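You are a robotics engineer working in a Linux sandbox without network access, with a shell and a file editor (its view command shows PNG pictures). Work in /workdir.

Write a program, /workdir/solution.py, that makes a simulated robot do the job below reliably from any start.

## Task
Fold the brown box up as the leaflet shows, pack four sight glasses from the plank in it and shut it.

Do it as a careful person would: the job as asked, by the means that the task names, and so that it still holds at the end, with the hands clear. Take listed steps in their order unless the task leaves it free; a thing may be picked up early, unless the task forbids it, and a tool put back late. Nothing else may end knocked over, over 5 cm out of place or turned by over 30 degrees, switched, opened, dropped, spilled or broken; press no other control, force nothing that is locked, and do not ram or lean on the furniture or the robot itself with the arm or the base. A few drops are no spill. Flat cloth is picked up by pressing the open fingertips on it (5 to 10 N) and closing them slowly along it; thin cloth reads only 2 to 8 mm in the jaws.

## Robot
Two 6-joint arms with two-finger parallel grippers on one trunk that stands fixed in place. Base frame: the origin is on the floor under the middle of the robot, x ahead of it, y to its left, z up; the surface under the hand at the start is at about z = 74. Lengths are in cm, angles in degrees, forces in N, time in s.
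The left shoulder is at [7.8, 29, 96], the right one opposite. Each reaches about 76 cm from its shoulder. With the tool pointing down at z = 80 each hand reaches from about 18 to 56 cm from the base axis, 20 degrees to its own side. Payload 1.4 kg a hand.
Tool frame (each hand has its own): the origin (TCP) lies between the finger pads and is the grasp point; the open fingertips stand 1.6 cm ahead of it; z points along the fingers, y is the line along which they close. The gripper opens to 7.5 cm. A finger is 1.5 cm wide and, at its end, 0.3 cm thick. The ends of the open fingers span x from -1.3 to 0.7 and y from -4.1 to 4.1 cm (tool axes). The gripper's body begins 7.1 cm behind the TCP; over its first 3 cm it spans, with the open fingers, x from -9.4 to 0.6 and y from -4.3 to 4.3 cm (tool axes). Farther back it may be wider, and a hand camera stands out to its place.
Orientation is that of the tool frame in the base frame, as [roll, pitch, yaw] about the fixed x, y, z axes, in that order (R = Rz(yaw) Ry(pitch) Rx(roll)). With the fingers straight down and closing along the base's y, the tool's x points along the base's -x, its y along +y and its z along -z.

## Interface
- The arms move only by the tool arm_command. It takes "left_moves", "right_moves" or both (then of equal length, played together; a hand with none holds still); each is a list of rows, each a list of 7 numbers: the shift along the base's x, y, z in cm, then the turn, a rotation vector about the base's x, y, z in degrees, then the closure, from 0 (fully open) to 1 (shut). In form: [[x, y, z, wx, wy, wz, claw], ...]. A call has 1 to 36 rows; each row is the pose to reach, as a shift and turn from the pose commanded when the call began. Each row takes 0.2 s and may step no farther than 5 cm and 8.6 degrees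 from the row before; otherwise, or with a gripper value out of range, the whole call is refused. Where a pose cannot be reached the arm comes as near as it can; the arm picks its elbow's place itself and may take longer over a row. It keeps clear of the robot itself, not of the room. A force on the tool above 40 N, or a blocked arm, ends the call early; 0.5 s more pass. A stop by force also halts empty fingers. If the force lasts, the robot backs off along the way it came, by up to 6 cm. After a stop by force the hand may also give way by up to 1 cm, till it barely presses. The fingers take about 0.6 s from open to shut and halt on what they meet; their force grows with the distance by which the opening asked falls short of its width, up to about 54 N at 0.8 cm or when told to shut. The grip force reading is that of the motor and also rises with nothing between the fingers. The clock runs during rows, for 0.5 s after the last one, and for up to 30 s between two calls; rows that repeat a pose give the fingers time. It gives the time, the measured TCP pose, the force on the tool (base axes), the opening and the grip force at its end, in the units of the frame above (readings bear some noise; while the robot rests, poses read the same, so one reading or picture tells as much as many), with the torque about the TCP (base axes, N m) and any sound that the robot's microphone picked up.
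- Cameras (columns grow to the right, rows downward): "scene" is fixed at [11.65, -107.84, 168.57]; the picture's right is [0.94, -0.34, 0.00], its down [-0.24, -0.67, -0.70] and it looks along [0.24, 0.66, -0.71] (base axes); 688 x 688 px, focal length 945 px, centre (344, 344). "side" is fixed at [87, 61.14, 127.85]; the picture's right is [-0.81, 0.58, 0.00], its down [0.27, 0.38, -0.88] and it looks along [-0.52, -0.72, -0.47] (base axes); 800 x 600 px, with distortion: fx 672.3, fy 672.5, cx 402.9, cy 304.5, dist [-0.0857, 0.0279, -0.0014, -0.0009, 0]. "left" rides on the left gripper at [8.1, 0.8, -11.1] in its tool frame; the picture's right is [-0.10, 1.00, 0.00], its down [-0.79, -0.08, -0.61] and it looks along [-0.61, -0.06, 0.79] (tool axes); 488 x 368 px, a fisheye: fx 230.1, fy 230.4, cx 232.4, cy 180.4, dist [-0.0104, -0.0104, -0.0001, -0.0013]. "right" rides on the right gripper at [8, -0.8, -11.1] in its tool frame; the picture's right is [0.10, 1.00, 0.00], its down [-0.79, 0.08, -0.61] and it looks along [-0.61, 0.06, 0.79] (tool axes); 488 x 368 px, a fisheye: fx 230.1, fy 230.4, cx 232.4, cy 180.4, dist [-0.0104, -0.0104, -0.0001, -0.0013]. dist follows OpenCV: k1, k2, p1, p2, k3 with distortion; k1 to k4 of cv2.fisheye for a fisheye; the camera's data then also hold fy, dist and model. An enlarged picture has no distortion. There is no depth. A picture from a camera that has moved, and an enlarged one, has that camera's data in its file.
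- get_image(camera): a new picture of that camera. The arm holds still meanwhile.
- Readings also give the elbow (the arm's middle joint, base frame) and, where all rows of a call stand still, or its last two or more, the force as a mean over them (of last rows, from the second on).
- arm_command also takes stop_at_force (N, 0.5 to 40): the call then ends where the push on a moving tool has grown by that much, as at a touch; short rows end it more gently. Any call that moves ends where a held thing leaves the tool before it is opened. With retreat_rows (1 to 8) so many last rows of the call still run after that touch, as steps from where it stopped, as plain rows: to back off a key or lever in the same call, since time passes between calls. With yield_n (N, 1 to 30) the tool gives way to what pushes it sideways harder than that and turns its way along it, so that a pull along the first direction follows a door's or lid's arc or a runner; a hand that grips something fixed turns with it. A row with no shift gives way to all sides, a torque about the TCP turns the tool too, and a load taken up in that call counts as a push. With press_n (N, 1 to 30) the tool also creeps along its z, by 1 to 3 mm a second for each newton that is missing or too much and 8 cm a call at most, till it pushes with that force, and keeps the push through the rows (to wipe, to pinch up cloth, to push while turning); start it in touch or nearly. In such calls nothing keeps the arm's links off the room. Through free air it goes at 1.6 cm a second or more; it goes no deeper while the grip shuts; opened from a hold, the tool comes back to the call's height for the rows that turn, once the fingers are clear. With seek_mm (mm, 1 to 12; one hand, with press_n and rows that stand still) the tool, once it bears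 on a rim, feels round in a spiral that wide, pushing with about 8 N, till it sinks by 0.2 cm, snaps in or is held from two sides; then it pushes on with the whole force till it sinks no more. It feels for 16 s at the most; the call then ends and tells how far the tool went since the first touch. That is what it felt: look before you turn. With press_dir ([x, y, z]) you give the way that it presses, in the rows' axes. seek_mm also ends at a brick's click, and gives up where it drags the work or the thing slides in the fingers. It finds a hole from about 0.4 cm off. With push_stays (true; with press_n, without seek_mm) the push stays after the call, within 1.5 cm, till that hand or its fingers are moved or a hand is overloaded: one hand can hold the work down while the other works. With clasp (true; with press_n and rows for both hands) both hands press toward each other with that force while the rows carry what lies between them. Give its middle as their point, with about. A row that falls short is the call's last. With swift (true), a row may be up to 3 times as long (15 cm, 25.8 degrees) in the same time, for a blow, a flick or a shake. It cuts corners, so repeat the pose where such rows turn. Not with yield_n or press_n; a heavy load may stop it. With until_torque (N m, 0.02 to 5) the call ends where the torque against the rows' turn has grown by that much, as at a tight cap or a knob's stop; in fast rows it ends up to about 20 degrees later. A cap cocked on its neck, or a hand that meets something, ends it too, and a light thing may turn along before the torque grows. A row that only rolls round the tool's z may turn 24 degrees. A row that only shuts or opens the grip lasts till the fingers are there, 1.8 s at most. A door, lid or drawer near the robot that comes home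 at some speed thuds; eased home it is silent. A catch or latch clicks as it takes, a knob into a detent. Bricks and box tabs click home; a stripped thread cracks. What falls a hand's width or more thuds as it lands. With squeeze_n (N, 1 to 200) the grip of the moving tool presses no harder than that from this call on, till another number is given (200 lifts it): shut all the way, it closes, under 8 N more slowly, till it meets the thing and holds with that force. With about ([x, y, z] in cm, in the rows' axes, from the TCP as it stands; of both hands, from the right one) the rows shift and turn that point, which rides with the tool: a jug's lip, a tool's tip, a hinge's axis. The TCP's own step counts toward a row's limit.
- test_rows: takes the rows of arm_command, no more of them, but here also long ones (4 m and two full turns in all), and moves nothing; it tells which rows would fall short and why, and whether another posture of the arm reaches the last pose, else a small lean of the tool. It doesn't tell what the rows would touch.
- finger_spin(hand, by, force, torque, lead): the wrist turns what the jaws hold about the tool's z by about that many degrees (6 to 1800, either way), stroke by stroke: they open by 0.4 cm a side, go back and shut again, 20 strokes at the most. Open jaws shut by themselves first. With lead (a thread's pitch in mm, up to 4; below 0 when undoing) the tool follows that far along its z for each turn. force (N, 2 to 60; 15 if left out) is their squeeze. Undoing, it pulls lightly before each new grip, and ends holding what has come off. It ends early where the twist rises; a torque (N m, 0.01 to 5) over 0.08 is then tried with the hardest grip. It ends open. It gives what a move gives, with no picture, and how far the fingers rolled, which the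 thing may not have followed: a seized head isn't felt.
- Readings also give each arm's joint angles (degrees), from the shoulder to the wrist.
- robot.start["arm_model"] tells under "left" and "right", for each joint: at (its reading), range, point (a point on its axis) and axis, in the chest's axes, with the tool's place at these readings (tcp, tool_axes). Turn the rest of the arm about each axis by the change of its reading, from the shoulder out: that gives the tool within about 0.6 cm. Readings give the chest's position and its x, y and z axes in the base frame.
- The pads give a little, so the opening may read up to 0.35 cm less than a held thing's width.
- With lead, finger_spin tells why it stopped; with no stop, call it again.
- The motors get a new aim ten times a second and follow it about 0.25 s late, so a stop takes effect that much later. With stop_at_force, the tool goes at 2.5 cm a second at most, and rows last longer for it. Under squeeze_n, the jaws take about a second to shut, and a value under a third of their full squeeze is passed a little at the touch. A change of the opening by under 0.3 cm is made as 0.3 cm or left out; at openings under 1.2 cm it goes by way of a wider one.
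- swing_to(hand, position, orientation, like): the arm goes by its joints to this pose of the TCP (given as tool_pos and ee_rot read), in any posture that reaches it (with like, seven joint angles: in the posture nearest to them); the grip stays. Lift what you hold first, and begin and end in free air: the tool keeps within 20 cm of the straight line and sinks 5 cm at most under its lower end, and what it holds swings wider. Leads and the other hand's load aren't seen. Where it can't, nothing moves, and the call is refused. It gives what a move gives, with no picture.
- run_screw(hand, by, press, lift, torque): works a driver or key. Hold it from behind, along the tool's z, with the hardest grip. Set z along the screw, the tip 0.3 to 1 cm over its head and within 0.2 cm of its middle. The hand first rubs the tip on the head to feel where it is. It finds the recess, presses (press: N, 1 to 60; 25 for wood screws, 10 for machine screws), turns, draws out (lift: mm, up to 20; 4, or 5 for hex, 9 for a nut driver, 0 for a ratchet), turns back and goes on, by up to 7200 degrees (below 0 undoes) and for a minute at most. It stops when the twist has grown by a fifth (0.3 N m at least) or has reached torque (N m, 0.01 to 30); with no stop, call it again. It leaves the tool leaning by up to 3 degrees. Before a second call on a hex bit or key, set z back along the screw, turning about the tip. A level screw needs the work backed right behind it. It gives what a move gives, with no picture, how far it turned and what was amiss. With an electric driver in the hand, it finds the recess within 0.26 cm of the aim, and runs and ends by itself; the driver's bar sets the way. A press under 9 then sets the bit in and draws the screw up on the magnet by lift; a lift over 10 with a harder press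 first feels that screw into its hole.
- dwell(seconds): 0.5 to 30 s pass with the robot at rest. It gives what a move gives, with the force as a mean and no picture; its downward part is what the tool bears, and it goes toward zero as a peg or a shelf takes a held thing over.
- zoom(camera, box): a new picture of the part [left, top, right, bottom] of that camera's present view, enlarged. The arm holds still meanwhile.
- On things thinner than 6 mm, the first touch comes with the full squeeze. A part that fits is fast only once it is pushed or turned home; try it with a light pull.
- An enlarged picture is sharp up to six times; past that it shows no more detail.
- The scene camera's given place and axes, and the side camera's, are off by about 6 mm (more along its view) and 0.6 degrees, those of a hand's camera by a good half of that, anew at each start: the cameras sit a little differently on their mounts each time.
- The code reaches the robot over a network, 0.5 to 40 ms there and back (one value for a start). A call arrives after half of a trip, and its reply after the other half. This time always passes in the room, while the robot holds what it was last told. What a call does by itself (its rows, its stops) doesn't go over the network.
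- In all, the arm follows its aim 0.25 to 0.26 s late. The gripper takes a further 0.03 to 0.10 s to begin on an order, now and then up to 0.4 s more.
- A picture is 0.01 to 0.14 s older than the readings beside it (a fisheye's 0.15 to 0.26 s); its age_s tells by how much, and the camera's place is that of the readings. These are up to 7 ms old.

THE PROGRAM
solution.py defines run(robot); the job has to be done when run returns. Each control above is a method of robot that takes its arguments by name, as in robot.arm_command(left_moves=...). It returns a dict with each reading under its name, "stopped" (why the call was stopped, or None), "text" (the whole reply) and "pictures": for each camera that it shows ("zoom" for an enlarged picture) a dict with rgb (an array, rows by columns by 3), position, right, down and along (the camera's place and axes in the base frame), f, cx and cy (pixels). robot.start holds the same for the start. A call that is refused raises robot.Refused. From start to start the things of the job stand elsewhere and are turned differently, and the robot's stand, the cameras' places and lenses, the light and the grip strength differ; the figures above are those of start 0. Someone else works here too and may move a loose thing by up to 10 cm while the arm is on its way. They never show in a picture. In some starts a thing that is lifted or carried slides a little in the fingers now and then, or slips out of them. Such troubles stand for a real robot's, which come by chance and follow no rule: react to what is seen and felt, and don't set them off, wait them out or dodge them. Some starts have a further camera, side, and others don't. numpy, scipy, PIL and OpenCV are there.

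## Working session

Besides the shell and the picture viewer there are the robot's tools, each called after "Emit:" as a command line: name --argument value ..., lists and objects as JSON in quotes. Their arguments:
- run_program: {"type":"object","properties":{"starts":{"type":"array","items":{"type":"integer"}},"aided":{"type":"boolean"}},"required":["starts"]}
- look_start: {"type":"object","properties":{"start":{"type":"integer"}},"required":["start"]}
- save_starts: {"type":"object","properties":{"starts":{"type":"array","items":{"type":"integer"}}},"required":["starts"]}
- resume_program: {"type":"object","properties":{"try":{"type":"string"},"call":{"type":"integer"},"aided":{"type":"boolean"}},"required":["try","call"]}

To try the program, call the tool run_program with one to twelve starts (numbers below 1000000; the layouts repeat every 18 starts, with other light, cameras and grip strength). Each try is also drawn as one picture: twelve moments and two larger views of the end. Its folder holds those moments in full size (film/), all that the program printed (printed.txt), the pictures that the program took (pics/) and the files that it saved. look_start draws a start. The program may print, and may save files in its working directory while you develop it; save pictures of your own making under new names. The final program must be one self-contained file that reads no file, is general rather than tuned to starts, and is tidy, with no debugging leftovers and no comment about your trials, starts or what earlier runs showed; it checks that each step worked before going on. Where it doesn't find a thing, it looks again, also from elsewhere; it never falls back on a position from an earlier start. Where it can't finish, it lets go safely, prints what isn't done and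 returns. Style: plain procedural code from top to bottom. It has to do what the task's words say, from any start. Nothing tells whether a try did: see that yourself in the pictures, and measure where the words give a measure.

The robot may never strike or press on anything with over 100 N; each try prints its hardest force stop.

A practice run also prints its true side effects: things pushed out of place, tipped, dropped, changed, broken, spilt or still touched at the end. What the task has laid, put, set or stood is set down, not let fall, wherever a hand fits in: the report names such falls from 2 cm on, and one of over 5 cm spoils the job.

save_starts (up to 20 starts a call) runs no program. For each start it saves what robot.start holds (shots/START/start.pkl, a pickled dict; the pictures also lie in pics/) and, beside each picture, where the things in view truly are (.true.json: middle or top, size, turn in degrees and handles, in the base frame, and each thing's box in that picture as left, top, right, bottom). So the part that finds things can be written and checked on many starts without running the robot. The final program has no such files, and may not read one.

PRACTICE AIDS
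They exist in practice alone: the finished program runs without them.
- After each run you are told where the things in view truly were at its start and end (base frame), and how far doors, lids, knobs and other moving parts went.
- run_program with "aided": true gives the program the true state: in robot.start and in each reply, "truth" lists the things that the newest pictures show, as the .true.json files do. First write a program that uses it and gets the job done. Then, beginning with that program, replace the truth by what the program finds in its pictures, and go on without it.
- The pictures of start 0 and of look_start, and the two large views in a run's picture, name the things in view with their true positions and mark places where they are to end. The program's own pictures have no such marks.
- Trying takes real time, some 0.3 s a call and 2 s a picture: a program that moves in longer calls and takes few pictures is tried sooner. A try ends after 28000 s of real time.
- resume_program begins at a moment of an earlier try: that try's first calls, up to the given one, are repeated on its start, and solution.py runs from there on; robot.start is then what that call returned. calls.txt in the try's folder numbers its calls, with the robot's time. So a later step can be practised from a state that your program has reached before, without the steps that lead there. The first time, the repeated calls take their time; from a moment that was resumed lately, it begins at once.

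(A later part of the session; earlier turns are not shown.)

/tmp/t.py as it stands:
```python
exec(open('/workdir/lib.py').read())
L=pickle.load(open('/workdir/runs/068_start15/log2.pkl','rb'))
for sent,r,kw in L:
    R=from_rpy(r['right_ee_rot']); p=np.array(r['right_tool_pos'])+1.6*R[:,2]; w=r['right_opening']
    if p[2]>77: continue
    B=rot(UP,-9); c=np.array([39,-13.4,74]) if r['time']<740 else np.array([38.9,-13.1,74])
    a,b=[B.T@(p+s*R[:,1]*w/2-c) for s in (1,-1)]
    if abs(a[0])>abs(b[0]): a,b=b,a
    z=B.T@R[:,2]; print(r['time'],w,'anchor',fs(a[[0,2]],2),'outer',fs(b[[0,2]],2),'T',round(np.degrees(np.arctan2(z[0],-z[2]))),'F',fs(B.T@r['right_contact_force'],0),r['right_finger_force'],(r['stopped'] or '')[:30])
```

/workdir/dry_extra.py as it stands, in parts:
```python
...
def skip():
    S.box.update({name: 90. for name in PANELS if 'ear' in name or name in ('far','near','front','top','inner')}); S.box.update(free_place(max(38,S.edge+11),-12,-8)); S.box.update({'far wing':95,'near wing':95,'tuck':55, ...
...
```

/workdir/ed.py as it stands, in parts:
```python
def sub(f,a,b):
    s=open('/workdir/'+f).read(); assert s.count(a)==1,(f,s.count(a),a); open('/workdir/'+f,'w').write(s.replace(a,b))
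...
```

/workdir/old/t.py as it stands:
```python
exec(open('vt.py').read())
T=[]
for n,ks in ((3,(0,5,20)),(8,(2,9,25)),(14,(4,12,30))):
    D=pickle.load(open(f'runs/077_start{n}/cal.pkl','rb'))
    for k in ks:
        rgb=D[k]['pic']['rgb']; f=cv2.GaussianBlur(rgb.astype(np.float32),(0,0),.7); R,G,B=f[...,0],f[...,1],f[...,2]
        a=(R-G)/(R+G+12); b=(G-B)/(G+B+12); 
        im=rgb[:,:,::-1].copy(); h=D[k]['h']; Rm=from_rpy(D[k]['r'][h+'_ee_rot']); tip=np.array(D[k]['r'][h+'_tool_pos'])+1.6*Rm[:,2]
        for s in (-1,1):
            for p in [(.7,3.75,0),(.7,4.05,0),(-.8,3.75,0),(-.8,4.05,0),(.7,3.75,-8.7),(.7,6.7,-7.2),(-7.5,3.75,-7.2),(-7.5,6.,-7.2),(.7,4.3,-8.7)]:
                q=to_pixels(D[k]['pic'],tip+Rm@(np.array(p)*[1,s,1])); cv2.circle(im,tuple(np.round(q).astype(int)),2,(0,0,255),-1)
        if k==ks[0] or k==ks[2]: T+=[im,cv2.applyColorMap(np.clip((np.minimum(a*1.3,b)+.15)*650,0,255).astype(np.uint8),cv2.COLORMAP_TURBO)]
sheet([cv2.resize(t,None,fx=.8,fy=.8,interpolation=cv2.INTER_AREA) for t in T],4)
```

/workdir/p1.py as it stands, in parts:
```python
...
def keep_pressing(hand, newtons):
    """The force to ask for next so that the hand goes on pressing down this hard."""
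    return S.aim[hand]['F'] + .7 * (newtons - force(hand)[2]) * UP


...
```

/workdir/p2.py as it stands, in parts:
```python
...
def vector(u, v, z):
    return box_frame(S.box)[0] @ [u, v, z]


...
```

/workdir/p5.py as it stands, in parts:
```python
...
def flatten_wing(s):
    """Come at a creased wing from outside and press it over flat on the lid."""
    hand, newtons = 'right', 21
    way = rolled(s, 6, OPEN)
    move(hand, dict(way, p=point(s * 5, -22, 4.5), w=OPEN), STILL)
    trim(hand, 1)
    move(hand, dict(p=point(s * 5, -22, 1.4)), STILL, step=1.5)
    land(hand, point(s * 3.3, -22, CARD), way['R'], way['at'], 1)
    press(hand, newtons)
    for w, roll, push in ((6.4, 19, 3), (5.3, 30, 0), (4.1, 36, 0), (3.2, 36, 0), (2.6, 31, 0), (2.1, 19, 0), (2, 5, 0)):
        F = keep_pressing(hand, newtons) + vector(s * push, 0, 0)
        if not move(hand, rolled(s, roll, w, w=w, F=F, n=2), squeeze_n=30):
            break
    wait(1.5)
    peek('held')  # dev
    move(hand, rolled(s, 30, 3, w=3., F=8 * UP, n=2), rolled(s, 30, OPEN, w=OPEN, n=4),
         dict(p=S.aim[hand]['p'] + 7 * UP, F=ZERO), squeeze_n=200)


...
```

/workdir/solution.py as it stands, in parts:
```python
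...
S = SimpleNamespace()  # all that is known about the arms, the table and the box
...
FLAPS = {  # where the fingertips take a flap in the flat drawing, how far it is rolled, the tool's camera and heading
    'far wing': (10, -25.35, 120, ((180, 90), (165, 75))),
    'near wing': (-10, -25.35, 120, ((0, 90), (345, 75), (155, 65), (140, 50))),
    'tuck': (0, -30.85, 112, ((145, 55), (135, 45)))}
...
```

```bash
cd /workdir; python3 - <<'E'
from ed import *
sub('p5.py',"""    for w, roll, push in ((6.4, 19, 3), (5.3, 30, 0), (4.1, 36, 0), (3.2, 36, 0), (2.6, 31, 0), (2.1, 19, 0), (2, 5, 0)):
        F = keep_pressing(hand, newtons) + vector(s * push, 0, 0)
""","""    for i, (w, roll) in enumerate(((6.4, 19), (5.3, 30), (4.1, 36), (3.2, 36), (2.6, 31), (2.1, 19), (2, 5))):
        F = keep_pressing(hand, newtons) + vector(3 * s * (i == 0), 0, 0)
""")
E
cat dd.sh; sed -n 76,149p p2.py; sed -n 1,62p p3.py; sed -n 108,251p p3.py
```

```text
#!/bin/bash
export OMP_NUM_THREADS=1 OPENBLAS_NUM_THREADS=1; cd /workdir; s=$1; shift; n=$#; a="${@:1:$((n/2))}"; b="${@:$((n/2+1))}"
python3 dry.py "$s" $a > /tmp/d1 2>&1 & python3 dry.py "$s" $b > /tmp/d2 2>&1; wait; cat /tmp/d1 /tmp/d2 | cut -c1-330 | awk '/^ /{k=$1 $4; if(s[k]++<1) print; next} {delete s; print}'
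            Q, a = rot((way[1], -way[0], 0), box[name]), np.array([*crease, CARD / 2])
            R, t = R @ Q, t + R @ (a - Q @ a)
        frames[name] = R, t
    del frames[None]
    return frames


def in_room(box, points, panels):
    R, t = map(np.array, zip(*panel_frames(box).values()))
    return np.einsum('nij,nj->ni', R[panels], points) + t[panels]


def point(u, v, z):
    B, origin = box_frame(S.box)
    return origin + B @ [u, v, z]


def vector(u, v, z):
    return box_frame(S.box)[0] @ [u, v, z]


def facing(camera, *leans):
    return box_frame(S.box)[0] @ tool(camera, *leans)


# ------------------------------------------------------------------------------------------------------- pictures

def true_camera(name, picture, read, error):
    """A camera's place and axes, given how far the arm and the camera's mount are off."""
    position, axes = picture['position'], np.c_[picture['right'], picture['down'], picture['along']]
    if name not in HANDS:
        return position + error[9:12], from_rotvec(error[12:]) @ axes
    p, R = links(name, solve(name, *read, 0) + error[:6])[:2]
    on_tool = read[1].T @ (position - read[0]) + error[9:12]
    return p + error[6:9] + R @ on_tool, R @ from_rotvec(error[12:]) @ read[1].T @ axes


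def to_pixels(view, camera, points):
    x, y, z = np.moveaxis((points - camera[0]) @ camera[1], -1, 0)
    lens = view['picture']
    if lens.get('model') == 'fisheye':
        r = np.hypot(x, y) + 1e-9
        angle = np.minimum(np.arctan2(r, z), 1.7)
        scale = angle * np.polyval([*lens['dist'][::-1], 1], angle * angle) / r
    else:
        scale = 1 / np.maximum(z, 1e-3)
    return np.stack([lens['cx'] + lens['f'] * x * scale, lens['cy'] + lens.get('fy', lens['f']) * y * scale], -1)


def sample(image, pixels):
    flat = np.clip(pixels, -9, 9999).reshape(-1, 1, 2).astype(np.float32) - .5
    parts = [cv2.remap(image, flat[i:i + 30000], None, cv2.INTER_LINEAR) for i in range(0, len(flat), 30000)]
    return np.concatenate(parts).reshape(pixels.shape[:-1])


def blur(image, sigma):
    return cv2.GaussianBlur(image.astype(np.float32), (0, 0), sigma)


TABLE_COLOUR = np.array([64, 85, 69])  # in white light


def make_view(name, picture, reading):
    """A picture with its camera and with maps of what looks like card, table, robot and glass, and of its gradients."""
    rgb = blur(picture['rgb'], .7)
    r, g, b = np.moveaxis(rgb, -1, 0)
    green = (g > 1.1 * r) & (g > 1.04 * b) & (g > 25)
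    if green.sum() > 2000:
        S.gain[name] = TABLE_COLOUR / np.median(rgb[green], 0)
    r, g, b = np.moveaxis(rgb * S.gain.get(name, 1), -1, 0)
    red, yellow, light = (r - g) / (r + g + 12), (g - b) / (g + b + 12), (r + g + b) / 3
    brown = np.minimum(red / .08, yellow / .11) * (yellow < .35)
    colour = np.hypot(red, yellow)
    blind = (colour < .075) & (light < 100) | (light < 16)


# ------------------------------------------------------------------------------------- planning where the arms go

def path_room(hand, q, w, card):
    """For postures: the room to the arm's own limits, the other arm, the table's things, the box, and ahead."""
    b = balls(hand, q, w)
    return np.stack([reach_room(hand, q), arm_gap(hand, q, w), (b[..., 2] - BALL_RADIUS).min(-1) - TABLE - 5,
                     (card.query(b, distance_upper_bound=8)[0] - BALL_RADIUS).min(-1),
                     58 - (b[..., 0] + BALL_RADIUS).max(-1)], -1).clip(max=2)


def go(hand, p, R, w=None):
    """Take the hand to a pose through free air, by its joints and round whatever is in the way."""
    steer_by(hand, ZERO)
    aim, card = S.aim[hand], cKDTree(in_room(S.box, FACE, FACE_PANEL))
    w = aim['w'] if w is None else w
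    widest = max(w, opening(hand))
    ends = np.array([motors_for(hand, aim['p'], aim['R']), motors_for(hand, p, R)])
    ends[:, 2] = np.maximum(ends[:, 2], ELBOW_KINK + 12 - S.error[hand][2])
    room_at_ends = path_room(hand, ends, widest, card)
    chance, best, least = np.random.default_rng(0), None, np.inf
    corners = np.linspace(*ends, 4)
    for scatter, count in ((0, 1), (8, 30), (20, 60), (35, 60), (12, 40), (6, 40)):
        routes = np.repeat([corners if scatter > 15 or best is None else best], count, 0).astype(float)
        routes[:, 1:3] += scatter * (chance.normal(size=(count, 1, 6)) + .5 * chance.normal(size=(count, 2, 6)))
        q = np.concatenate([np.linspace(routes[:, i], routes[:, i + 1], 12, axis=1) for i in range(3)], 1)
        needed = np.min([room + .1 * np.abs(q - end).max(-1)[..., None] for end, room in zip(ends, room_at_ends)], 0)
        lack = (np.minimum(needed, 2) - path_room(hand, q, widest, card)).max((1, 2)).clip(0)
        cost = norm(np.diff(routes, axis=1)).sum(1) + 300 * lack
        if cost.min() < least:
            best, least, short = routes[np.argmin(cost)], cost.min(), lack[np.argmin(cost)]
        if short < .4:
            break
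    if short > 1.3 or room_at_ends[1, 1] < .3:
        raise Trouble(f'there is no free way for the {hand} hand')
    length = np.r_[0, np.cumsum(np.abs(np.diff(best, axis=0)).max(1) + 1e-6)]
    stops = np.linspace(0, length[-1], int(length[-1] / 4.5) + 2)[1:]
    q = np.array([np.interp(stops, length, joint) for joint in best.T]).T
    waypoints = [dict(p=p, R=R, w=w, F=ZERO, bias=np.zeros(6)) for p, R in zip(*pose_at(hand, q))]
    move(hand, *waypoints, STILL, step=4.4, turn=8.4)


def hover(hand, waypoint):
    """Go to a waypoint through free air and settle on it."""
    at = waypoint.get('at', ZERO)
    go(hand, waypoint['p'] - waypoint['R'] @ at, waypoint['R'], waypoint.get('w'))
    steer_by(hand, at)
    trim(hand)


def tip_poses(waypoints):
    return (np.array([x['p'] - x['R'] @ x.get('at', ZERO) for x in waypoints]), np.array([x['R'] for x in waypoints]))


def choose(hand, waypoints_for, choices, enough=4):
    """The first choice whose waypoints leave the arm enough room, or else the roomiest; a retry asks for more."""
    rooms = []
    for choice in choices:
        waypoints = waypoints_for(choice)
        q = motors_for(hand, *tip_poses(waypoints))
        rooms.append(min(reach_room(hand, q).min(), 1.5 * arm_gap(hand, q, waypoints[0].get('w', OPEN)).min()))

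ERROR_SPREAD = np.repeat([3, 1.2, .25, .35], [6, 3, 3, 3])  # joints' offsets, the arm's place, mount's shift and turn
FREE_POSE = dict(x=3, y=3, z=3, psi=6, pitch=8, roll=8)
FINGER_POINTS = np.array([[.65, -3.9, 0], [.65, 3.9, 0]])


def find_blank():
    """Find the flat blank with the scene camera; if the arms hide it, put them aside and look again."""
    for _ in range(2):
        views = look('scene')
        tries = [fit(views, x, ON_TABLE) for x in search(views, dict(S.box, x=42, y=-12, z=0, psi=0), 34, 180)[:6]]
        box, _, sure = max(tries, key=lambda t: (t[2], cover(views, t[0])))
        if sure:
            S.box = box
            return views
        for hand in HANDS:
            park(hand)
    raise Trouble('the flat box is nowhere to be seen')


def survey_poses(hand, count):
    """Poses from which the hand's camera sees the blank, as unlike each other as can be."""
    target = point(0, -8 if hand == 'right' else 3, 0)
    ways = [viewpoint(target, azimuth, height, 27, roll) for height, azimuth, roll
            in product((75, 58, 45), range(0, 360, 30), (0, 45, -45, 90, -90))]
    q = motors_for(hand, *tip_poses(ways))
    room = np.minimum(reach_room(hand, q) - 3, path_room(hand, q, OPEN, cKDTree([ZERO])).min(-1))
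    good = list(np.flatnonzero((room >= min(2, np.sort(room)[-3 * count])) & (q[:, 1] > -25)))
    chosen = good[:1]
    while len(chosen) < count:
        chosen.append(max(good, key=lambda i: norm((q[chosen] - q[i]) * [1.5, 1, 1, 1, 1.5, .6]).min()))
    return [ways[i] for i in sorted(chosen, key=lambda i: q[i, 5])]


def fingertip_pixels(views):
    """Where the open fingers' points are in a hand's pictures: they stay grey while the background changes."""
    view, colour = views[0], blur(np.mean([np.minimum(v['colour'], .2) for v in views], 0), .5)
    p, R = view['read']
    tips = []
    for x, y in np.int32(to_pixels(view, true_camera(view['name'], view['picture'], view['read'], np.zeros(15)),
                                   p + FINGER_POINTS @ R.T)):
        patch = colour[y - 22:y + 30, x - 22:x + 22]
        grey = np.uint8(patch < (np.median(patch[:8]) + np.percentile(patch, 3)) / 2)
        labels = cv2.connectedComponents(grey)[1]
        rows, columns = np.nonzero(labels == np.argmax(np.bincount(labels[grey > 0])))
        top = rows <= rows.min() + 1
        tips.append([x - 21.5 + columns[top].mean(), y - 22 + rows.min()])
    return np.array(tips)


def solve_errors(sightings):
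    """The errors of arms and cameras, and the blank's place, that best explain how each view showed the blank."""
    names = (*HANDS, 'scene')
    firsts = {hand: next(view for view, _, _ in sightings if view['name'] == hand) for hand in HANDS}
    tips = {hand: fingertip_pixels([view for view, _, _ in sightings if view['name'] == hand]) for hand in HANDS}

    def unpack(values):
        errors = dict(zip(names, values[3:].reshape(3, 15) * ERROR_SPREAD * [[1], [1], [2.5]]))
        return dict(S.box, x=values[0], y=values[1], psi=values[2]), errors

    def misfit(values):
        box, errors = unpack(values)
        (B, origin), parts = box_frame(box), []
        for view, seen, whiten in sightings:
            position, axes = true_camera(view['name'], view['picture'], view['read'], errors[view['name']])
            Q = view['camera'][1] @ axes.T
            shown = frame_numbers(Q @ B, view['camera'][0] + Q @ (origin - position))
            parts.append(whiten @ [(shown[key] - seen[key] + 180) % 360 - 180 for key in FREE_POSE])
        for hand, view in firsts.items():
            p, R = view['read']
            camera = true_camera(hand, view['picture'], view['read'], errors[hand] * (np.arange(15) >= 9))
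            parts.append((to_pixels(view, camera, p + FINGER_POINTS @ R.T) - tips[hand]).ravel() / 1.2)
        return np.concatenate([*parts, values[3:]])

    start = np.r_[S.box['x'], S.box['y'], S.box['psi'], np.zeros(45)]
    result = least_squares(misfit, least_squares(misfit, start, max_nfev=8).x, loss='soft_l1', f_scale=2, max_nfev=12)
    return *unpack(result.x), norm(result.fun[:6 * len(sightings)].reshape(-1, 6))


def sighting(view):
    """The blank's pose as one view shows it, and the matrix that weighs a misfit of it; None if it does not."""
    fits = [fit([view], x, FREE_POSE, (22, 14, 8, 5, 3, 3)) for x in [S.box, *search([view], S.box, 7, 10)[:3]]]
    box, covariance, sure = max(fits, key=lambda f: credit([view], f[0]))
    return (view, box, np.linalg.cholesky(np.linalg.inv(covariance)).T) if sure else None


def calibrate():
    """Look at the flat blank from many postures and work out how far the arms and cameras are from their readings."""
    views = find_blank()
    park('left')
    for hand in ('right', 'left'):
        for way in survey_poses(hand, 6):
            go(hand, way['p'], way['R'], OPEN)
            views += look(hand)
        park(hand)
    views += look('scene')
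    sightings = [found for found in map(sighting, views) if found]
    while True:
        names = [view['name'] for view, _, _ in sightings]
        if min(map(names.count, HANDS)) < 4 or names.count('scene') < 2:
            raise Trouble('the views of the flat box do not agree')
        box, errors, misfits = solve_errors(sightings)
        if misfits.max() < 6:
            break
        del sightings[np.argmax(misfits)]
    S.box, S.error = box, errors
    for view in views:
        view['camera'] = true_camera(view['name'], view['picture'], view['read'], errors[view['name']])
    for hand in HANDS:
        p, R = pose_at(hand, S.motors[hand])
        S.aim[hand] = dict(S.aim[hand], p=p, R=R)
    map_table(views)


MAP_ORIGIN, MAP_STEP, MAP_SHAPE = np.array([5., -85.]), .5, (150, 270)


def map_table(views):
    """Note where the table's near edge runs and how far each spot of the table is from other things."""
    cells = np.stack([*np.indices(MAP_SHAPE) * MAP_STEP + MAP_ORIGIN[:, None, None], np.full(MAP_SHAPE, TABLE)], -1)
    free = np.zeros(MAP_SHAPE, bool)
    for view in views:
        bare = sample(cv2.erode(view['table'], np.ones((3, 3))), to_pixels(view, view['camera'], cells)) > .5
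        free |= bare & (norm(cells - view['camera'][0]) < 2.6 * (view['camera'][0][2] - TABLE))
    middle = np.abs(cells[0, :, 1] - S.box['y']) < 30
    S.edge = np.percentile(cells[np.argmax(free, 0), 0, 0][middle & free.any(0)], 20) - MAP_STEP
    free |= cKDTree(in_room(S.box, FACE, FACE_PANEL)).query(cells)[0] < 2.2
    free |= cells[..., 0] < S.edge + 1.5
    S.clear = cv2.distanceTransform(np.uint8(free), cv2.DIST_L2, 5) * MAP_STEP


def clearance(points):
    """How far points are from the other things on the table, seen from above."""
    return sample(S.clear, (points[..., 1::-1] - MAP_ORIGIN[::-1]) / MAP_STEP + .5)


def begin(robot):
    S.robot, S.reading, S.heard, S.retries = robot, robot.start, '', 0
    S.error = {name: np.zeros(15) for name in (*HANDS, 'scene')}
    S.box = dict(x=0., y=0., z=-TABLE, psi=0., pitch=0., roll=0., **dict.fromkeys(PANELS, 0.))
    S.aim, S.sent, S.motors, S.lead, S.gain = {}, {}, {}, {}, {}
    S.clear = np.full(MAP_SHAPE, 99, np.float32)
    for hand in HANDS:
        take_over(hand, OPEN)
```

```bash
cd /workdir; cat dry_extra.py | head -40; cat dry.py | head -50
```

```text
def glass_truth(*a): pass
def glass_near(hand,foot): return foot
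def holds_glass(h): return True
def true_glasses(): return sorted([np.array(g)-UP for g in {tuple(t['centre']) for f in glob.glob(f'shots/{n}/pics/*.true.json') for t in json.load(open(f))['things'] if t['name']=='sight glass'}],key=lambda g:g[0])
def glasses_in_box():
    if getattr(S,'n',None)!=n: S.n=n; S.left=true_glasses(); S.k=0
    watch('left', point(0, 2, 2), (110, 125, 140, 95), (65, 55), (36, 42))
    return [point(*p,.3) for p in PLACES[:S.k]],[]
def loose_glasses(v):
    for u,v in ((0, 24), (-12, 26), (12, 30), (0, 44), (0, 8), (0, -12),(0,24))[:7 if S.k==3 else 1]: watch('left', point(u, v, 2), (110, 125, 140, 155, 170, 95), (65, 55), (36, 42))
    return S.left
_ci=close_in
def close_in(hand,foot,R):
    out.append(f'{hand[0]}{foot[0]:.0f}/{np.degrees(np.arccos(-R[2,2]))*np.sign(R[2,0]*-1+1e-9):.0f}'); S.left=[g for g in S.left if g is not foot]; S.k+=1; return _ci(hand,foot,R)
def skip():
    S.box.update({name: 90. for name in PANELS if 'ear' in name or name in ('far','near','front','top','inner')}); S.box.update(free_place(max(38,S.edge+11),-12,-8)); S.box.update({'far wing':95,'near wing':95,'tuck':55,'back':24}); stand_by('left'); stand_by('right')
def walls():
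    S.box.update(near=80.,far=80.); S.box.update(free_place(max(42, S.edge + 10), -18, -6)); stand_by('left')
def probe():
    for a in (30,45,60,75,90,105):

        out.append(str(a)+':'+' '.join(fs(reach_room('right',motors_for('right',*tip_poses([spot(0,v,z,tool(a+90,(a,lean)),w=0.) for v,z in ((-35,10),(-33,2.2),(-27.5,2.2),(-23,10))]))),0)+',' for lean in (55,48,40)))
D=SimpleNamespace(force=False)
def prebent(): S.box.update(front=48.,top=44.,inner=52.,**dict.fromkeys(EARS,88.))
"""dry.py 'steps' starts... : kinematic dry run"""
exec(open('/workdir/t.py').read())
import traceback
def fs(v,n=1): return ' '.join(f'{x:.{n}f}' for x in v)
def where(): return ' '.join(f'{f.name}:{f.lineno}' for f in traceback.extract_stack() if f.filename[:2] in ('p4','p5','p6','p7'))
worst={}
class Fake:
    class Refused(Exception): pass
    def __init__(s,start): s.start=start; s.r={k:v for k,v in start.items() if k not in ('pictures','arm_model')}; s.r['stopped']=None
    def arm_command(s,**k):
        q={}
        for h in HANDS:
            p,R=read_pose(h,s.r); m=k.get(h+'_moves')
            if not m: continue
            m=np.array(m); Rs=from_rotvec(m[:,3:6])@R; tcp=p-1.6*R[:,2]+m[:,:3]; q[h]=solve(h,tcp+1.6*Rs[...,2],Rs,0)
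            s.r[h+'_tool_pos']=list(tcp[-1]); s.r[h+'_ee_rot']=list(Rotation.from_matrix(Rs[-1]).as_euler('xyz',degrees=True)); s.r[h+'_opening']=max(OPEN*(1-m[-1,6]),.5); s.r[h+'_finger_force']=0
            w=where(); a=worst.setdefault((w,h),[9,9,0]); rr=reach_room(h,q[h]); a[2]=q[h][np.argmin(rr)] if rr.min()<a[0] else a[2]; a[0]=min(a[0],rr.min()); a[1]=min(a[1],arm_gap(h,q[h],OPEN*(1-m[:,6].mean())).min())
        return dict(s.r)
    def dwell(s,**k): return dict(s.r)
def see(*a,**k): return []
def flap_angle(v,n): return S.box[n]
def peek(*a): pass
def show(*a): pass
def touch_down(hand,z): move(hand,dict(p=S.aim[hand]['p']-UP))
def press(hand,n,tries=0): move(hand,dict(F=n*UP)); S.heard+='click click'*(n==19)
def trim(*a): pass
def keep_pressing(hand,n): return n*UP
def load_centre(h): return ZERO
_pw,_bw=prise_wall,bend_wall
def prise_wall(s,e): _pw(s,e); S.box[SIDES[s]]=15; S.box['x']-=s
def bend_wall(s,e,d): _bw(s,e,d); S.box[SIDES[s]]+=33; S.box['x']-=s
_print=print
exec(open('dry_extra.py').read())
for n in sys.argv[2:]:
    st,th=shot(n); t=th['brown box']; S.error={n:np.zeros(15) for n in (*HANDS,'scene','side')}
    views=[make_view(k,p,st) for k,p in st['pictures'].items()]
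    begin(Fake(st)); S.box.update(x=t['centre'][0],y=t['centre'][1],z=0.,psi=t['yaw']%360-180); map_table(views); TH=th
    real=glob.glob(f'runs/*_start{n}/cp*calibrate*')
    if real: s=pickle.load(open(sorted(real)[-1],'rb'))[0]; S.clear,S.edge=s['clear'],s['edge']
    else:
        cells=np.stack([*np.indices(MAP_SHAPE)*MAP_STEP+MAP_ORIGIN[:,None,None]],-1); gl=[t['centre'][:2] for f in glob.glob(f'shots/{n}/pics/*.true.json') for t in json.load(open(f))['things'] if t['name']=='sight glass']
        pl=[t['centre'][:2] for f in glob.glob(f'shots/{n}/pics/*.true.json') for t in json.load(open(f))['things'] if 'plug' in t['name']]
        d=cdist(cells.reshape(-1,2),gl).min(1)-4.5
        if pl: d=np.minimum(d,cdist(cells.reshape(-1,2),pl).min(1)-1)
        d=np.minimum(d,S.edge+39-cells[...,0].ravel())
        S.clear=np.float32(d.clip(0).reshape(MAP_SHAPE))
    worst.clear(); out=[]; print=lambda *a,**k:out.extend(a) if type(a[0])==str and a[0] in FLAPS else 0
    park('right')
    for step in sys.argv[1].split(';'):
        try: exec(step)
```

```bash
cd /workdir; cat >> dry_extra.py <<'E'
def wings():
    global look,cover,holds
    skip(); S.box.update({'far wing':56.,'near wing':56.,'back':0.}); look=lambda *n:[dict(S.box)]
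    cover=lambda v,b:-100*sum(abs(v[0][k]-b[k]) for k in FLAPS)
E
./dd.sh "wings();fold_lid_flaps()" 0 5 14 17; ./mk.py final; awk 'length>120{print FILENAME":"FNR": "length}' solution.py; grep -n -E "\b(D\.|peek|show\(|fs\(|glass_truth|traceback|text\b)" solution.py; cp solution.py old/final_v16.py
```

```text
0 edge 20.0 38 -12 -8 | 38 -12 -8 |
5 edge 14.0 38 -12 -18 | 38 -12 -18 |
14 edge 15.0 38 -12 -8 | 38 -12 -8 |
17 edge 29.5 40 -12 -8 | 40 -12 -8 |
293:        short = [str(text) for key, text in S.reading.items() if 'out of reach' in key]
```

Emit:
run_program --starts '[90,91,92,93,95,96,98,100,102,104,105,106]' --aided false

```text
start 90: the program ran to its end; ended at 1354 s after 998 calls; force stops 0; side effects: none; picture: runs/106_start90/film.png
truly, at the start (base frame, cm): brown box middle [38.5, -18.0, 74.1], turned 163.0 degrees; sight glass middle [34.0, 21.6, 75.8], turned 170.0 degrees; brown box inside top [38.5, -18.2, 74.3], turned 163.0 degrees; sight glass middle [34.0, 13.6, 75.8], turned 130.0 degrees; sight glass middle [33.9, 29.6, 75.8], turned -150.0 degrees; sight glass middle [34.0, 5.6, 75.8], turned 90.0 degrees; brown box right front ear middle [32.0, -4.4, 74.1], turned to -0.0 degrees (shut 90.0, open 0.0); brown box right side middle [28.7, -14.9, 74.1], turned to 0.0 degrees (shut 90.0, open 0.0); brown box front wall middle [41.8, -7.7, 74.1], turned to -0.0 degrees (shut 90.0, open 0.0); brown box wall top middle [42.5, -5.3, 74.1], turned to -0.0 degrees (shut 90.0, open 0.0); brown box inner wall middle [43.3, -3.0, 74.1], turned to 0.0 degrees (shut 90.0, open 0.0); brown box right back ear middle [25.5, -25.2, 74.1], turned to 0.0 degrees (shut 90.0, open 0.0); plank middle [34.0, 17.6, 74.4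], turned 0.0 degrees; brown box left front ear middle [51.7, -10.6, 74.1], turned to -0.0 degrees (shut 90.0, open 0.0); brown box back wall middle [35.3, -28.3, 74.1], turned to -0.0 degrees (shut 90.0, open 0.0); brown box left side middle [48.4, -21.1, 74.1], turned to 0.0 degrees (shut 90.0, open 0.0)
truly, at the end (base frame, cm): brown box middle [37.9, -11.0, 74.1], turned 170.0 degrees; sight glass middle [40.9, -15.2, 75.3], turned 143.0 degrees; brown box inside top [37.9, -11.1, 74.3], turned 170.0 degrees; sight glass middle [34.4, -13.8, 75.3], turned 141.0 degrees; sight glass middle [42.1, -8.8, 75.3], turned 33.0 degrees; sight glass middle [35.7, -7.6, 75.3], turned 148.0 degrees; plank middle [34.0, 17.6, 74.4], turned 0.0 degrees; brown box right back ear middle [30.8, -18.2, 76.3], turned to 89.4 degrees (shut 90.0, open 0.0); brown box back wall middle [36.3, -19.6, 76.3], turned to 87.3 degrees (shut 90.0, open 0.0); brown box left back ear middle [42.0, -20.2, 76.3], turned to 89.3 degrees (shut 90.0, open 0.0); brown box lid middle [37.8, -11.7, 78.1], turned to 95.0 degrees (shut 90.0, open 0.0); brown box wall top middle [39.4, -2.8, 78.5], turned to 87.3 degrees (shut 90.0, open 0.0); brown box right front ear middle [34.1, -1.8, 76.3], turned to 89.5 degrees (shut 90.0, open 0.0); brown box right lid wing middle [30.4, -10.1, 76.5], turned to 95.3 degrees (shut 90.0, open 0.0); brown box right side middle [29.9, -9.5, 76.3], turned to 89.6 degrees (shut 90.0, open 0.0); brown box front wall middle [39.5, -2.4, 76.3], turned to 89.3 degrees (shut 90.0, open 0.0)
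truly, parts that move: brown box right front ear turns from 90 (shut) to 0 (open) degrees: -0 at the start, -18.2 to 166 on the way, 89.5 at the end; brown box right side turns from 90 (shut) to 0 (open) degrees: 0 at the start, 0 to 142.4 on the way, 89.6 at the end; brown box front wall turns from 90 (shut) to 0 (open) degrees: -0 at the start, -0 to 90.8 on the way, 89.3 at the end; brown box wall top turns from 90 (shut) to 0 (open) degrees: -0 at the start, -0.2 to 97.9 on the way, 87.3 at the end; brown box inner wall turns from 90 (shut) to 0 (open) degrees: 0 at the start, -0.1 to 110.7 on the way, 91.7 at the end; brown box right back ear turns from 90 (shut) to 0 (open) degrees: 0 at the start, -18.6 to 167.8 on the way, 89.4 at the end; brown box left front ear turns from 90 (shut) to 0 (open) degrees: -0 at the start, -7.8 to 172 on the way, 89.5 at the end; brown box back wall turns from 90 (shut) to 0 (open) degrees: -0 at the start, -2.7 to 90.6 on the way, 87.3 at the end
The box is folded, packed and shut.

start 91: the program ran to its end; ended at 1231 s after 869 calls; force stops 0; side effects: none; picture: runs/106_start91/film.png
truly, at the start (base frame, cm): brown box middle [41.3, -15.8, 74.1], turned -160.0 degrees; sight glass middle [47.3, 10.3, 75.8], turned 78.0 degrees; brown box inside top [41.4, -16.0, 74.3], turned -160.0 degrees; sight glass middle [31.3, 10.9, 75.8], turned -2.0 degrees; sight glass middle [55.3, 10.1, 75.8], turned 118.0 degrees; sight glass middle [39.3, 10.6, 75.8], turned 38.0 degrees; brown box right front ear middle [27.9, -9.0, 74.1], turned to -0.0 degrees (shut 90.0, open 0.0); brown box front wall middle [37.6, -5.7, 74.1], turned to -0.0 degrees (shut 90.0, open 0.0); brown box wall top middle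 [36.8, -3.3, 74.1], turned to -0.0 degrees (shut 90.0, open 0.0); brown box right side middle [31.6, -19.4, 74.1], turned to 0.0 degrees (shut 90.0, open 0.0); brown box inner wall middle [35.9, -1.0, 74.1], turned to 0.0 degrees (shut 90.0, open 0.0); brown box left front ear middle [47.2, -2.0, 74.1], turned to -0.0 degrees (shut 90.0, open 0.0); plank middle [43.3, 10.5, 74.4], turned -92.0 degrees; brown box left side middle [51.0, -12.3, 74.1], turned to 0.0 degrees (shut 90.0, open 0.0); brown box right back ear middle [35.3, -29.5, 74.1], turned to 0.0 degrees (shut 90.0, open 0.0); brown box back wall middle [45.0, -26.0, 74.1], turned to -0.0 degrees (shut 90.0, open 0.0)
truly, at the end (base frame, cm): brown box middle [38.3, -11.8, 74.1], turned 168.0 degrees; sight glass middle [41.1, -16.0, 75.3], turned -10.0 degrees; brown box inside top [38.2, -12.0, 74.3], turned 168.0 degrees; sight glass middle [35.1, -15.2, 75.3], turned 28.0 degrees; sight glass middle [42.5, -10.3, 75.3], turned 14.0 degrees; sight glass middle [36.1, -8.5, 75.3], turned 86.0 degrees; brown box back wall middle [36.5, -20.4, 76.3], turned to 87.2 degrees (shut 90.0, open 0.0); brown box right back ear middle [31.0, -18.8, 76.3], turned to 89.3 degrees (shut 90.0, open 0.0); plank middle [43.3, 10.5, 74.4], turned -92.0 degrees; brown box left back ear middle [42.2, -21.1, 76.3], turned to 89.3 degrees (shut 90.0, open 0.0); brown box lid middle [38.1, -12.5, 78.1], turned to 95.1 degrees (shut 90.0, open 0.0); brown box right front ear middle [34.6, -2.5, 76.3], turned to 89.5 degrees (shut 90.0, open 0.0); brown box wall top middle [40.0, -3.6, 78.5], turned to 86.0 degrees (shut 90.0, open 0.0); brown box right lid wing middle [30.8, -10.7, 76.5], turned to 96.0 degrees (shut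 90.0, open 0.0); brown box front wall middle [40.0, -3.3, 76.3], turned to 89.3 degrees (shut 90.0, open 0.0); brown box inner wall middle [39.9, -4.0, 76.4], turned to 93.2 degrees (shut 90.0, open 0.0)
truly, parts that move: brown box right front ear turns from 90 (shut) to 0 (open) degrees: -0 at the start, -9.1 to 171.7 on the way, 89.5 at the end; brown box front wall turns from 90 (shut) to 0 (open) degrees: -0 at the start, -0.4 to 91.3 on the way, 89.3 at the end; brown box wall top turns from 90 (shut) to 0 (open) degrees: -0 at the start, -0.1 to 95.8 on the way, 86 at the end; brown box right side turns from 90 (shut) to 0 (open) degrees: 0 at the start, 0 to 138.7 on the way, 89.6 at the end; brown box inner wall turns from 90 (shut) to 0 (open) degrees: 0 at the start, 0 to 111 on the way, 93.2 at the end; brown box left front ear turns from 90 (shut) to 0 (open) degrees: -0 at the start, -24.8 to 170 on the way, 89.5 at the end; brown box left side turns from 90 (shut) to 0 (open) degrees: 0 at the start, 0 to 144.9 on the way, 89.1 at the end; brown box right back ear turns from 90 (shut) to 0 (open) degrees: 0 at the start, -9.9 to 164.7 on the way, 89.3 at the end
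The box is folded, packed and shut.

start 92: the program ran to its end; ended at 1335 s after 974 calls; force stops 1, the hardest at 40 N; side effects: none; picture: runs/106_start92/film.png
truly, at the start (base frame, cm): brown box middle [44.3, -15.9, 74.1], turned -171.0 degrees; sight glass middle [32.2, 11.9, 75.8], turned -4.0 degrees; brown box inside top [44.3, -16.1, 74.3], turned -171.0 degrees; sight glass middle [48.2, 10.9, 75.8], turned 76.0 degrees; sight glass middle [40.2, 11.4, 75.8], turned 36.0 degrees; sight glass middle [56.2, 10.3, 75.8], turned 116.0 degrees; brown box right side middle [34.1, -17.6, 74.1], turned to 0.0 degrees (shut 90.0, open 0.0); brown box right front ear middle [32.3, -6.7, 74.1], turned to -0.0 degrees (shut 90.0, open 0.0); brown box right back ear middle [35.8, -28.2, 74.1], turned to 0.0 degrees (shut 90.0, open 0.0); brown box front wall middle [42.5, -5.2, 74.1], turned to -0.0 degrees (shut 90.0, open 0.0); brown box back wall middle [46.0, -26.6, 74.1], turned to -0.0 degrees (shut 90.0, open 0.0); brown box wall top middle [42.1, -2.8, 74.1], turned to -0.0 degrees (shut 90.0, open 0.0); brown box inner wall middle [41.7, -0.4, 74.1], turned to 0.0 degrees (shut 90.0, open 0.0); brown box left side middle [54.5, -14.3, 74.1], turned to 0.0 degrees (shut 90.0, open 0.0); brown box left front ear middle [52.7, -3.4, 74.1], turned to -0.0 degrees (shut 90.0, open 0.0); brown box left back ear middle [56.2, -24.9, 74.1], turned to 0.0 degrees (shut 90.0, open 0.0)
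truly, at the end (base frame, cm): brown box middle [37.8, -12.2, 74.1], turned 170.0 degrees; sight glass middle [41.0, -15.9, 75.3], turned -24.0 degrees; brown box inside top [37.8, -12.4, 74.3], turned 170.0 degrees; sight glass middle [34.2, -15.1, 75.3], turned -25.0 degrees; sight glass middle [41.9, -9.6, 75.3], turned 12.0 degrees; sight glass middle [35.4, -8.5, 75.3], turned 34.0 degrees; brown box back wall middle [36.3, -20.8, 76.3], turned to 87.3 degrees (shut 90.0, open 0.0); brown box right back ear middle [30.7, -19.4, 76.3], turned to 89.5 degrees (shut 90.0, open 0.0); plank middle [44.2, 11.1, 74.4], turned -94.0 degrees; brown box left back ear middle [42.0, -21.4, 76.3], turned to 89.4 degrees (shut 90.0, open 0.0); brown box lid middle [37.7, -12.9, 78.1], turned to 95.0 degrees (shut 90.0, open 0.0); brown box wall top middle [39.3, -4.0, 78.5], turned to 82.1 degrees (shut 90.0, open 0.0); brown box right front ear middle [34.0, -3.0, 76.3], turned to 89.5 degrees (shut 90.0, open 0.0); brown box front wall middle [39.4, -3.6, 76.3], turned to 89.4 degrees (shut 90.0, open 0.0); brown box inner wall middle [39.3, -4.3, 76.4], turned to 96.9 degrees (shut 90.0, open 0.0); brown box right lid wing middle [30.4, -11.3, 76.5], turned to 96.7 degrees (shut 90.0, open 0.0)
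truly, parts that move: brown box right side turns from 90 (shut) to 0 (open) degrees: 0 at the start, 0 to 139.8 on the way, 89.6 at the end; brown box right front ear turns from 90 (shut) to 0 (open) degrees: -0 at the start, -7.1 to 166.1 on the way, 89.5 at the end; brown box right back ear turns from 90 (shut) to 0 (open) degrees: 0 at the start, -7.5 to 167.2 on the way, 89.5 at the end; brown box front wall turns from 90 (shut) to 0 (open) degrees: -0 at the start, -0 to 90.9 on the way, 89.4 at the end; brown box back wall turns from 90 (shut) to 0 (open) degrees: -0 at the start, -1.9 to 90.6 on the way, 87.3 at the end; brown box wall top turns from 90 (shut) to 0 (open) degrees: -0 at the start, -0.1 to 97 on the way, 82.1 at the end; brown box inner wall turns from 90 (shut) to 0 (open) degrees: 0 at the start, -0.1 to 110.8 on the way, 96.9 at the end; brown box left side turns from 90 (shut) to 0 (open) degrees: 0 at the start, 0 to 139.6 on the way, 89.6 at the end
The box is folded, packed and shut.

start 93: the program ran to its end; ended at 1333 s after 1002 calls; force stops 1, the hardest at 40 N; side effects: none; picture: runs/106_start93/film.png
truly, at the start (base frame, cm): brown box middle [39.5, -18.9, 74.1], turned 171.0 degrees; sight glass middle [50.7, 9.3, 75.8], turned 118.0 degrees; brown box inside top [39.5, -19.0, 74.3], turned 171.0 degrees; sight glass middle [34.7, 9.8, 75.8], turned 38.0 degrees; sight glass middle [26.7, 10.0, 75.8], turned -2.0 degrees; sight glass middle [42.7, 9.6, 75.8], turned 78.0 degrees; plank middle [38.7, 9.7, 74.4], turned -92.0 degrees; brown box right front ear middle [31.2, -6.3, 74.1], turned to -0.0 degrees (shut 90.0, open 0.0); brown box right side middle [29.4, -17.2, 74.1], turned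 to 0.0 degrees (shut 90.0, open 0.0); brown box front wall middle [41.3, -8.2, 74.1], turned to -0.0 degrees (shut 90.0, open 0.0); brown box wall top middle [41.7, -5.7, 74.1], turned to -0.0 degrees (shut 90.0, open 0.0); brown box inner wall middle [42.1, -3.3, 74.1], turned to 0.0 degrees (shut 90.0, open 0.0); brown box right back ear middle [27.6, -27.8, 74.1], turned to 0.0 degrees (shut 90.0, open 0.0); brown box back wall middle [37.8, -29.5, 74.1], turned to -0.0 degrees (shut 90.0, open 0.0); brown box left front ear middle [51.5, -9.7, 74.1], turned to -0.0 degrees (shut 90.0, open 0.0); duster middle [59.8, 21.9, 76.0], its own corners [[48.0, 22.4, 74.1], [60.1, 27.8, 74.1], [71.0, 13.9, 76.5], [67.8, 23.3, 75.8]], 21% lying open
truly, at the end (base frame, cm): brown box middle [37.9, -10.9, 74.1], turned 169.0 degrees; sight glass middle [40.8, -15.1, 75.3], turned 17.0 degrees; brown box inside top [37.8, -11.0, 74.3], turned 169.0 degrees; sight glass middle [34.6, -13.9, 75.3], turned 34.0 degrees; sight glass middle [42.5, -9.8, 75.3], turned 8.0 degrees; sight glass middle [36.0, -7.8, 75.3], turned 80.0 degrees; brown box right back ear middle [30.7, -18.0, 76.3], turned to 89.4 degrees (shut 90.0, open 0.0); plank middle [38.8, 9.6, 74.4], turned -91.0 degrees; brown box back wall middle [36.2, -19.5, 76.3], turned to 87.2 degrees (shut 90.0, open 0.0); brown box left back ear middle [41.9, -20.1, 76.3], turned to 89.4 degrees (shut 90.0, open 0.0); brown box right front ear middle [34.1, -1.6, 76.3], turned to 89.5 degrees (shut 90.0, open 0.0); brown box wall top middle [39.4, -2.7, 78.5], turned to 86.6 degrees (shut 90.0, open 0.0); brown box lid middle [37.7, -11.6, 78.1], turned to 95.1 degrees (shut 90.0, open 0.0); brown box right lid wing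 middle [30.3, -9.9, 76.5], turned to 95.2 degrees (shut 90.0, open 0.0); brown box right side middle [29.8, -9.3, 76.3], turned to 89.6 degrees (shut 90.0, open 0.0); brown box front wall middle [39.5, -2.3, 76.3], turned to 89.3 degrees (shut 90.0, open 0.0)
truly, parts that move: brown box right front ear turns from 90 (shut) to 0 (open) degrees: -0 at the start, -14 to 158.8 on the way, 89.5 at the end; brown box right side turns from 90 (shut) to 0 (open) degrees: 0 at the start, 0 to 141.1 on the way, 89.6 at the end; brown box front wall turns from 90 (shut) to 0 (open) degrees: -0 at the start, -0 to 91 on the way, 89.3 at the end; brown box wall top turns from 90 (shut) to 0 (open) degrees: -0 at the start, -0.1 to 97 on the way, 86.6 at the end; brown box inner wall turns from 90 (shut) to 0 (open) degrees: 0 at the start, 0 to 107 on the way, 92.4 at the end; brown box right back ear turns from 90 (shut) to 0 (open) degrees: 0 at the start, -15.6 to 165.3 on the way, 89.4 at the end; brown box back wall turns from 90 (shut) to 0 (open) degrees: -0 at the start, -5 to 90.6 on the way, 87.2 at the end; brown box left front ear turns from 90 (shut) to 0 (open) degrees: -0 at the start, -4.5 to 172 on the way, 89.5 at the end
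The box is folded, packed and shut.

start 95: the program ran to its end; ended at 1272 s after 917 calls; force stops 2, the hardest at 40 N; side effects: none; picture: runs/106_start95/film.png
truly, at the start (base frame, cm): brown box middle [34.1, -11.3, 74.1], turned 148.0 degrees; sight glass middle [38.9, 15.9, 75.8], turned 80.0 degrees; brown box inside top [34.1, -11.4, 74.3], turned 148.0 degrees; sight glass middle [22.9, 15.8, 75.8], turned 0.0 degrees; sight glass middle [30.9, 15.9, 75.8], turned 40.0 degrees; sight glass middle [46.9, 16.0, 75.8], turned 120.0 degrees; brown box right side middle [25.4, -5.9, 74.1], turned to 0.0 degrees (shut 90.0, open 0.0); brown box right front ear middle [31.1, 3.5, 74.1], turned to -0.0 degrees (shut 90.0, open 0.0); brown box front wall middle [39.8, -2.1, 74.1], turned to -0.0 degrees (shut 90.0, open 0.0); brown box right back ear middle [19.7, -15.1, 74.1], turned to 0.0 degrees (shut 90.0, open 0.0); brown box wall top middle [41.1, 0.0, 74.1], turned to -0.0 degrees (shut 90.0, open 0.0); brown box inner wall middle [42.4, 2.1, 74.1], turned to 0.0 degrees (shut 90.0, open 0.0); brown box back wall middle [28.5, -20.5, 74.1], turned to -0.0 degrees (shut 90.0, open 0.0); plank middle [34.9, 15.9, 74.4], turned -90.0 degrees; brown box left side middle [42.9, -16.7, 74.1], turned to 0.0 degrees (shut 90.0, open 0.0); brown box left front ear middle [48.7, -7.3, 74.1], turned to -0.0 degrees (shut 90.0, open 0.0)
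truly, at the end (base frame, cm): brown box middle [36.1, -8.4, 74.1], turned 164.0 degrees; sight glass middle [38.9, -12.5, 75.3], turned 37.0 degrees; brown box inside top [36.1, -8.6, 74.3], turned 164.0 degrees; sight glass middle [32.5, -10.9, 75.3], turned 55.0 degrees; sight glass middle [40.7, -6.4, 75.3], turned 43.0 degrees; sight glass middle [34.3, -4.3, 75.3], turned -71.0 degrees; plank middle [34.9, 15.9, 74.4], turned -90.0 degrees; brown box back wall middle [33.6, -16.8, 76.3], turned to 87.3 degrees (shut 90.0, open 0.0); brown box left back ear middle [39.2, -18.1, 76.3], turned to 89.5 degrees (shut 90.0, open 0.0); brown box right back ear middle [28.3, -14.8, 76.3], turned to 89.3 degrees (shut 90.0, open 0.0); brown box right front ear middle [33.3, 1.1, 76.3], turned to 89.5 degrees (shut 90.0, open 0.0); brown box wall top middle [38.5, -0.4, 78.5], turned to 86.2 degrees (shut 90.0, open 0.0); brown box lid middle [35.9, -9.1, 78.1], turned to 95.0 degrees (shut 90.0, open 0.0); brown box front wall middle [38.6, -0.1, 76.3], turned to 89.3 degrees (shut 90.0, open 0.0); brown box inner wall middle [38.4, -0.8, 76.4], turned to 92.9 degrees (shut 90.0, open 0.0); brown box lid flap middle [38.3, -1.2, 76.1], turned to 84.6 degrees (shut 90.0, open 0.0)
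truly, parts that move: brown box right side turns from 90 (shut) to 0 (open) degrees: 0 at the start, 0 to 142.6 on the way, 89.6 at the end; brown box right front ear turns from 90 (shut) to 0 (open) degrees: -0 at the start, -18.5 to 160.3 on the way, 89.5 at the end; brown box front wall turns from 90 (shut) to 0 (open) degrees: -0 at the start, -0 to 90.8 on the way, 89.3 at the end; brown box right back ear turns from 90 (shut) to 0 (open) degrees: 0 at the start, -19.3 to 159.8 on the way, 89.3 at the end; brown box wall top turns from 90 (shut) to 0 (open) degrees: -0 at the start, -0 to 97.8 on the way, 86.2 at the end; brown box inner wall turns from 90 (shut) to 0 (open) degrees: 0 at the start, 0 to 108.6 on the way, 92.9 at the end; brown box back wall turns from 90 (shut) to 0 (open) degrees: -0 at the start, -4.7 to 90.6 on the way, 87.3 at the end; brown box left side turns from 90 (shut) to 0 (open) degrees: 0 at the start, 0 to 132.5 on the way, 89.6 at the end
The box is folded, packed and shut.

start 96: the program ran to its end; ended at 1406 s after 1032 calls; force stops 0; side effects: none; picture: runs/106_start96/film.png
truly, at the start (base frame, cm): brown box middle [45.3, -13.4, 74.1], turned -148.0 degrees; sight glass middle [47.6, 14.6, 75.8], turned 76.0 degrees; brown box inside top [45.4, -13.5, 74.3], turned -148.0 degrees; sight glass middle [39.6, 15.2, 75.8], turned 36.0 degrees; sight glass middle [55.6, 14.0, 75.8], turned 116.0 degrees; sight glass middle [31.7, 15.8, 75.8], turned -4.0 degrees; brown box right front ear middle [30.7, -9.6, 74.1], turned to -0.0 degrees (shut 90.0, open 0.0); brown box inner wall middle [36.9, 0.0, 74.1], turned to 0.0 degrees (shut 90.0, open 0.0); brown box wall top middle [38.2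, -2.1, 74.1], turned to -0.0 degrees (shut 90.0, open 0.0); brown box front wall middle [39.5, -4.2, 74.1], turned to -0.0 degrees (shut 90.0, open 0.0); brown box right side middle [36.6, -18.9, 74.1], turned to 0.0 degrees (shut 90.0, open 0.0); brown box left front ear middle [48.1, 1.5, 74.1], turned to -0.0 degrees (shut 90.0, open 0.0); brown box right back ear middle [42.4, -28.0, 74.1], turned to 0.0 degrees (shut 90.0, open 0.0); brown box left side middle [54.0, -7.9, 74.1], turned to 0.0 degrees (shut 90.0, open 0.0); plank middle [43.6, 14.9, 74.4], turned -94.0 degrees; brown box back wall middle [51.1, -22.5, 74.1], turned to -0.0 degrees (shut 90.0, open 0.0)
truly, at the end (base frame, cm): brown box middle [37.1, -10.7, 74.1], turned 171.0 degrees; sight glass middle [40.1, -15.0, 75.3], turned -18.0 degrees; brown box inside top [37.1, -10.9, 74.3], turned 171.0 degrees; sight glass middle [33.8, -14.0, 75.3], turned 21.0 degrees; sight glass middle [40.8, -8.6, 75.3], turned 8.0 degrees; sight glass middle [34.5, -7.2, 75.3], turned 81.0 degrees; brown box back wall middle [35.8, -19.4, 76.3], turned to 87.5 degrees (shut 90.0, open 0.0); plank middle [43.6, 14.9, 74.4], turned -94.0 degrees; brown box right back ear middle [30.2, -18.1, 76.3], turned to 89.4 degrees (shut 90.0, open 0.0); brown box left back ear middle [41.5, -19.8, 76.3], turned to 89.4 degrees (shut 90.0, open 0.0); brown box lid middle [37.0, -11.4, 78.1], turned to 94.8 degrees (shut 90.0, open 0.0); brown box wall top middle [38.4, -2.5, 78.5], turned to 82.4 degrees (shut 90.0, open 0.0); brown box right front ear middle [33.0, -1.7, 76.3], turned to 89.5 degrees (shut 90.0, open 0.0); brown box front wall middle [38.4, -2.1, 76.3], turned to 89.4 degrees (shut 90.0, open 0.0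); brown box right lid wing middle [29.6, -10.0, 76.5], turned to 95.7 degrees (shut 90.0, open 0.0); brown box inner wall middle [38.3, -2.8, 76.4], turned to 96.6 degrees (shut 90.0, open 0.0)
truly, parts that move: brown box right front ear turns from 90 (shut) to 0 (open) degrees: -0 at the start, -11.6 to 166.4 on the way, 89.5 at the end; brown box inner wall turns from 90 (shut) to 0 (open) degrees: 0 at the start, 0 to 112.9 on the way, 96.6 at the end; brown box wall top turns from 90 (shut) to 0 (open) degrees: -0 at the start, -0.4 to 94.5 on the way, 82.4 at the end; brown box front wall turns from 90 (shut) to 0 (open) degrees: -0 at the start, -0.1 to 91.3 on the way, 89.4 at the end; brown box right side turns from 90 (shut) to 0 (open) degrees: 0 at the start, 0 to 139.7 on the way, 89.5 at the end; brown box left front ear turns from 90 (shut) to 0 (open) degrees: -0 at the start, -20.1 to 164.1 on the way, 89.5 at the end; brown box right back ear turns from 90 (shut) to 0 (open) degrees: 0 at the start, -11.1 to 166.1 on the way, 89.4 at the end; brown box left side turns from 90 (shut) to 0 (open) degrees: 0 at the start, 0 to 144.1 on the way, 89.5 at the end
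The box is folded, packed and shut.

start 98: the program ran to its end; ended at 1251 s after 898 calls; force stops 1, the hardest at 44 N; side effects: none; picture: runs/106_start98/film.png
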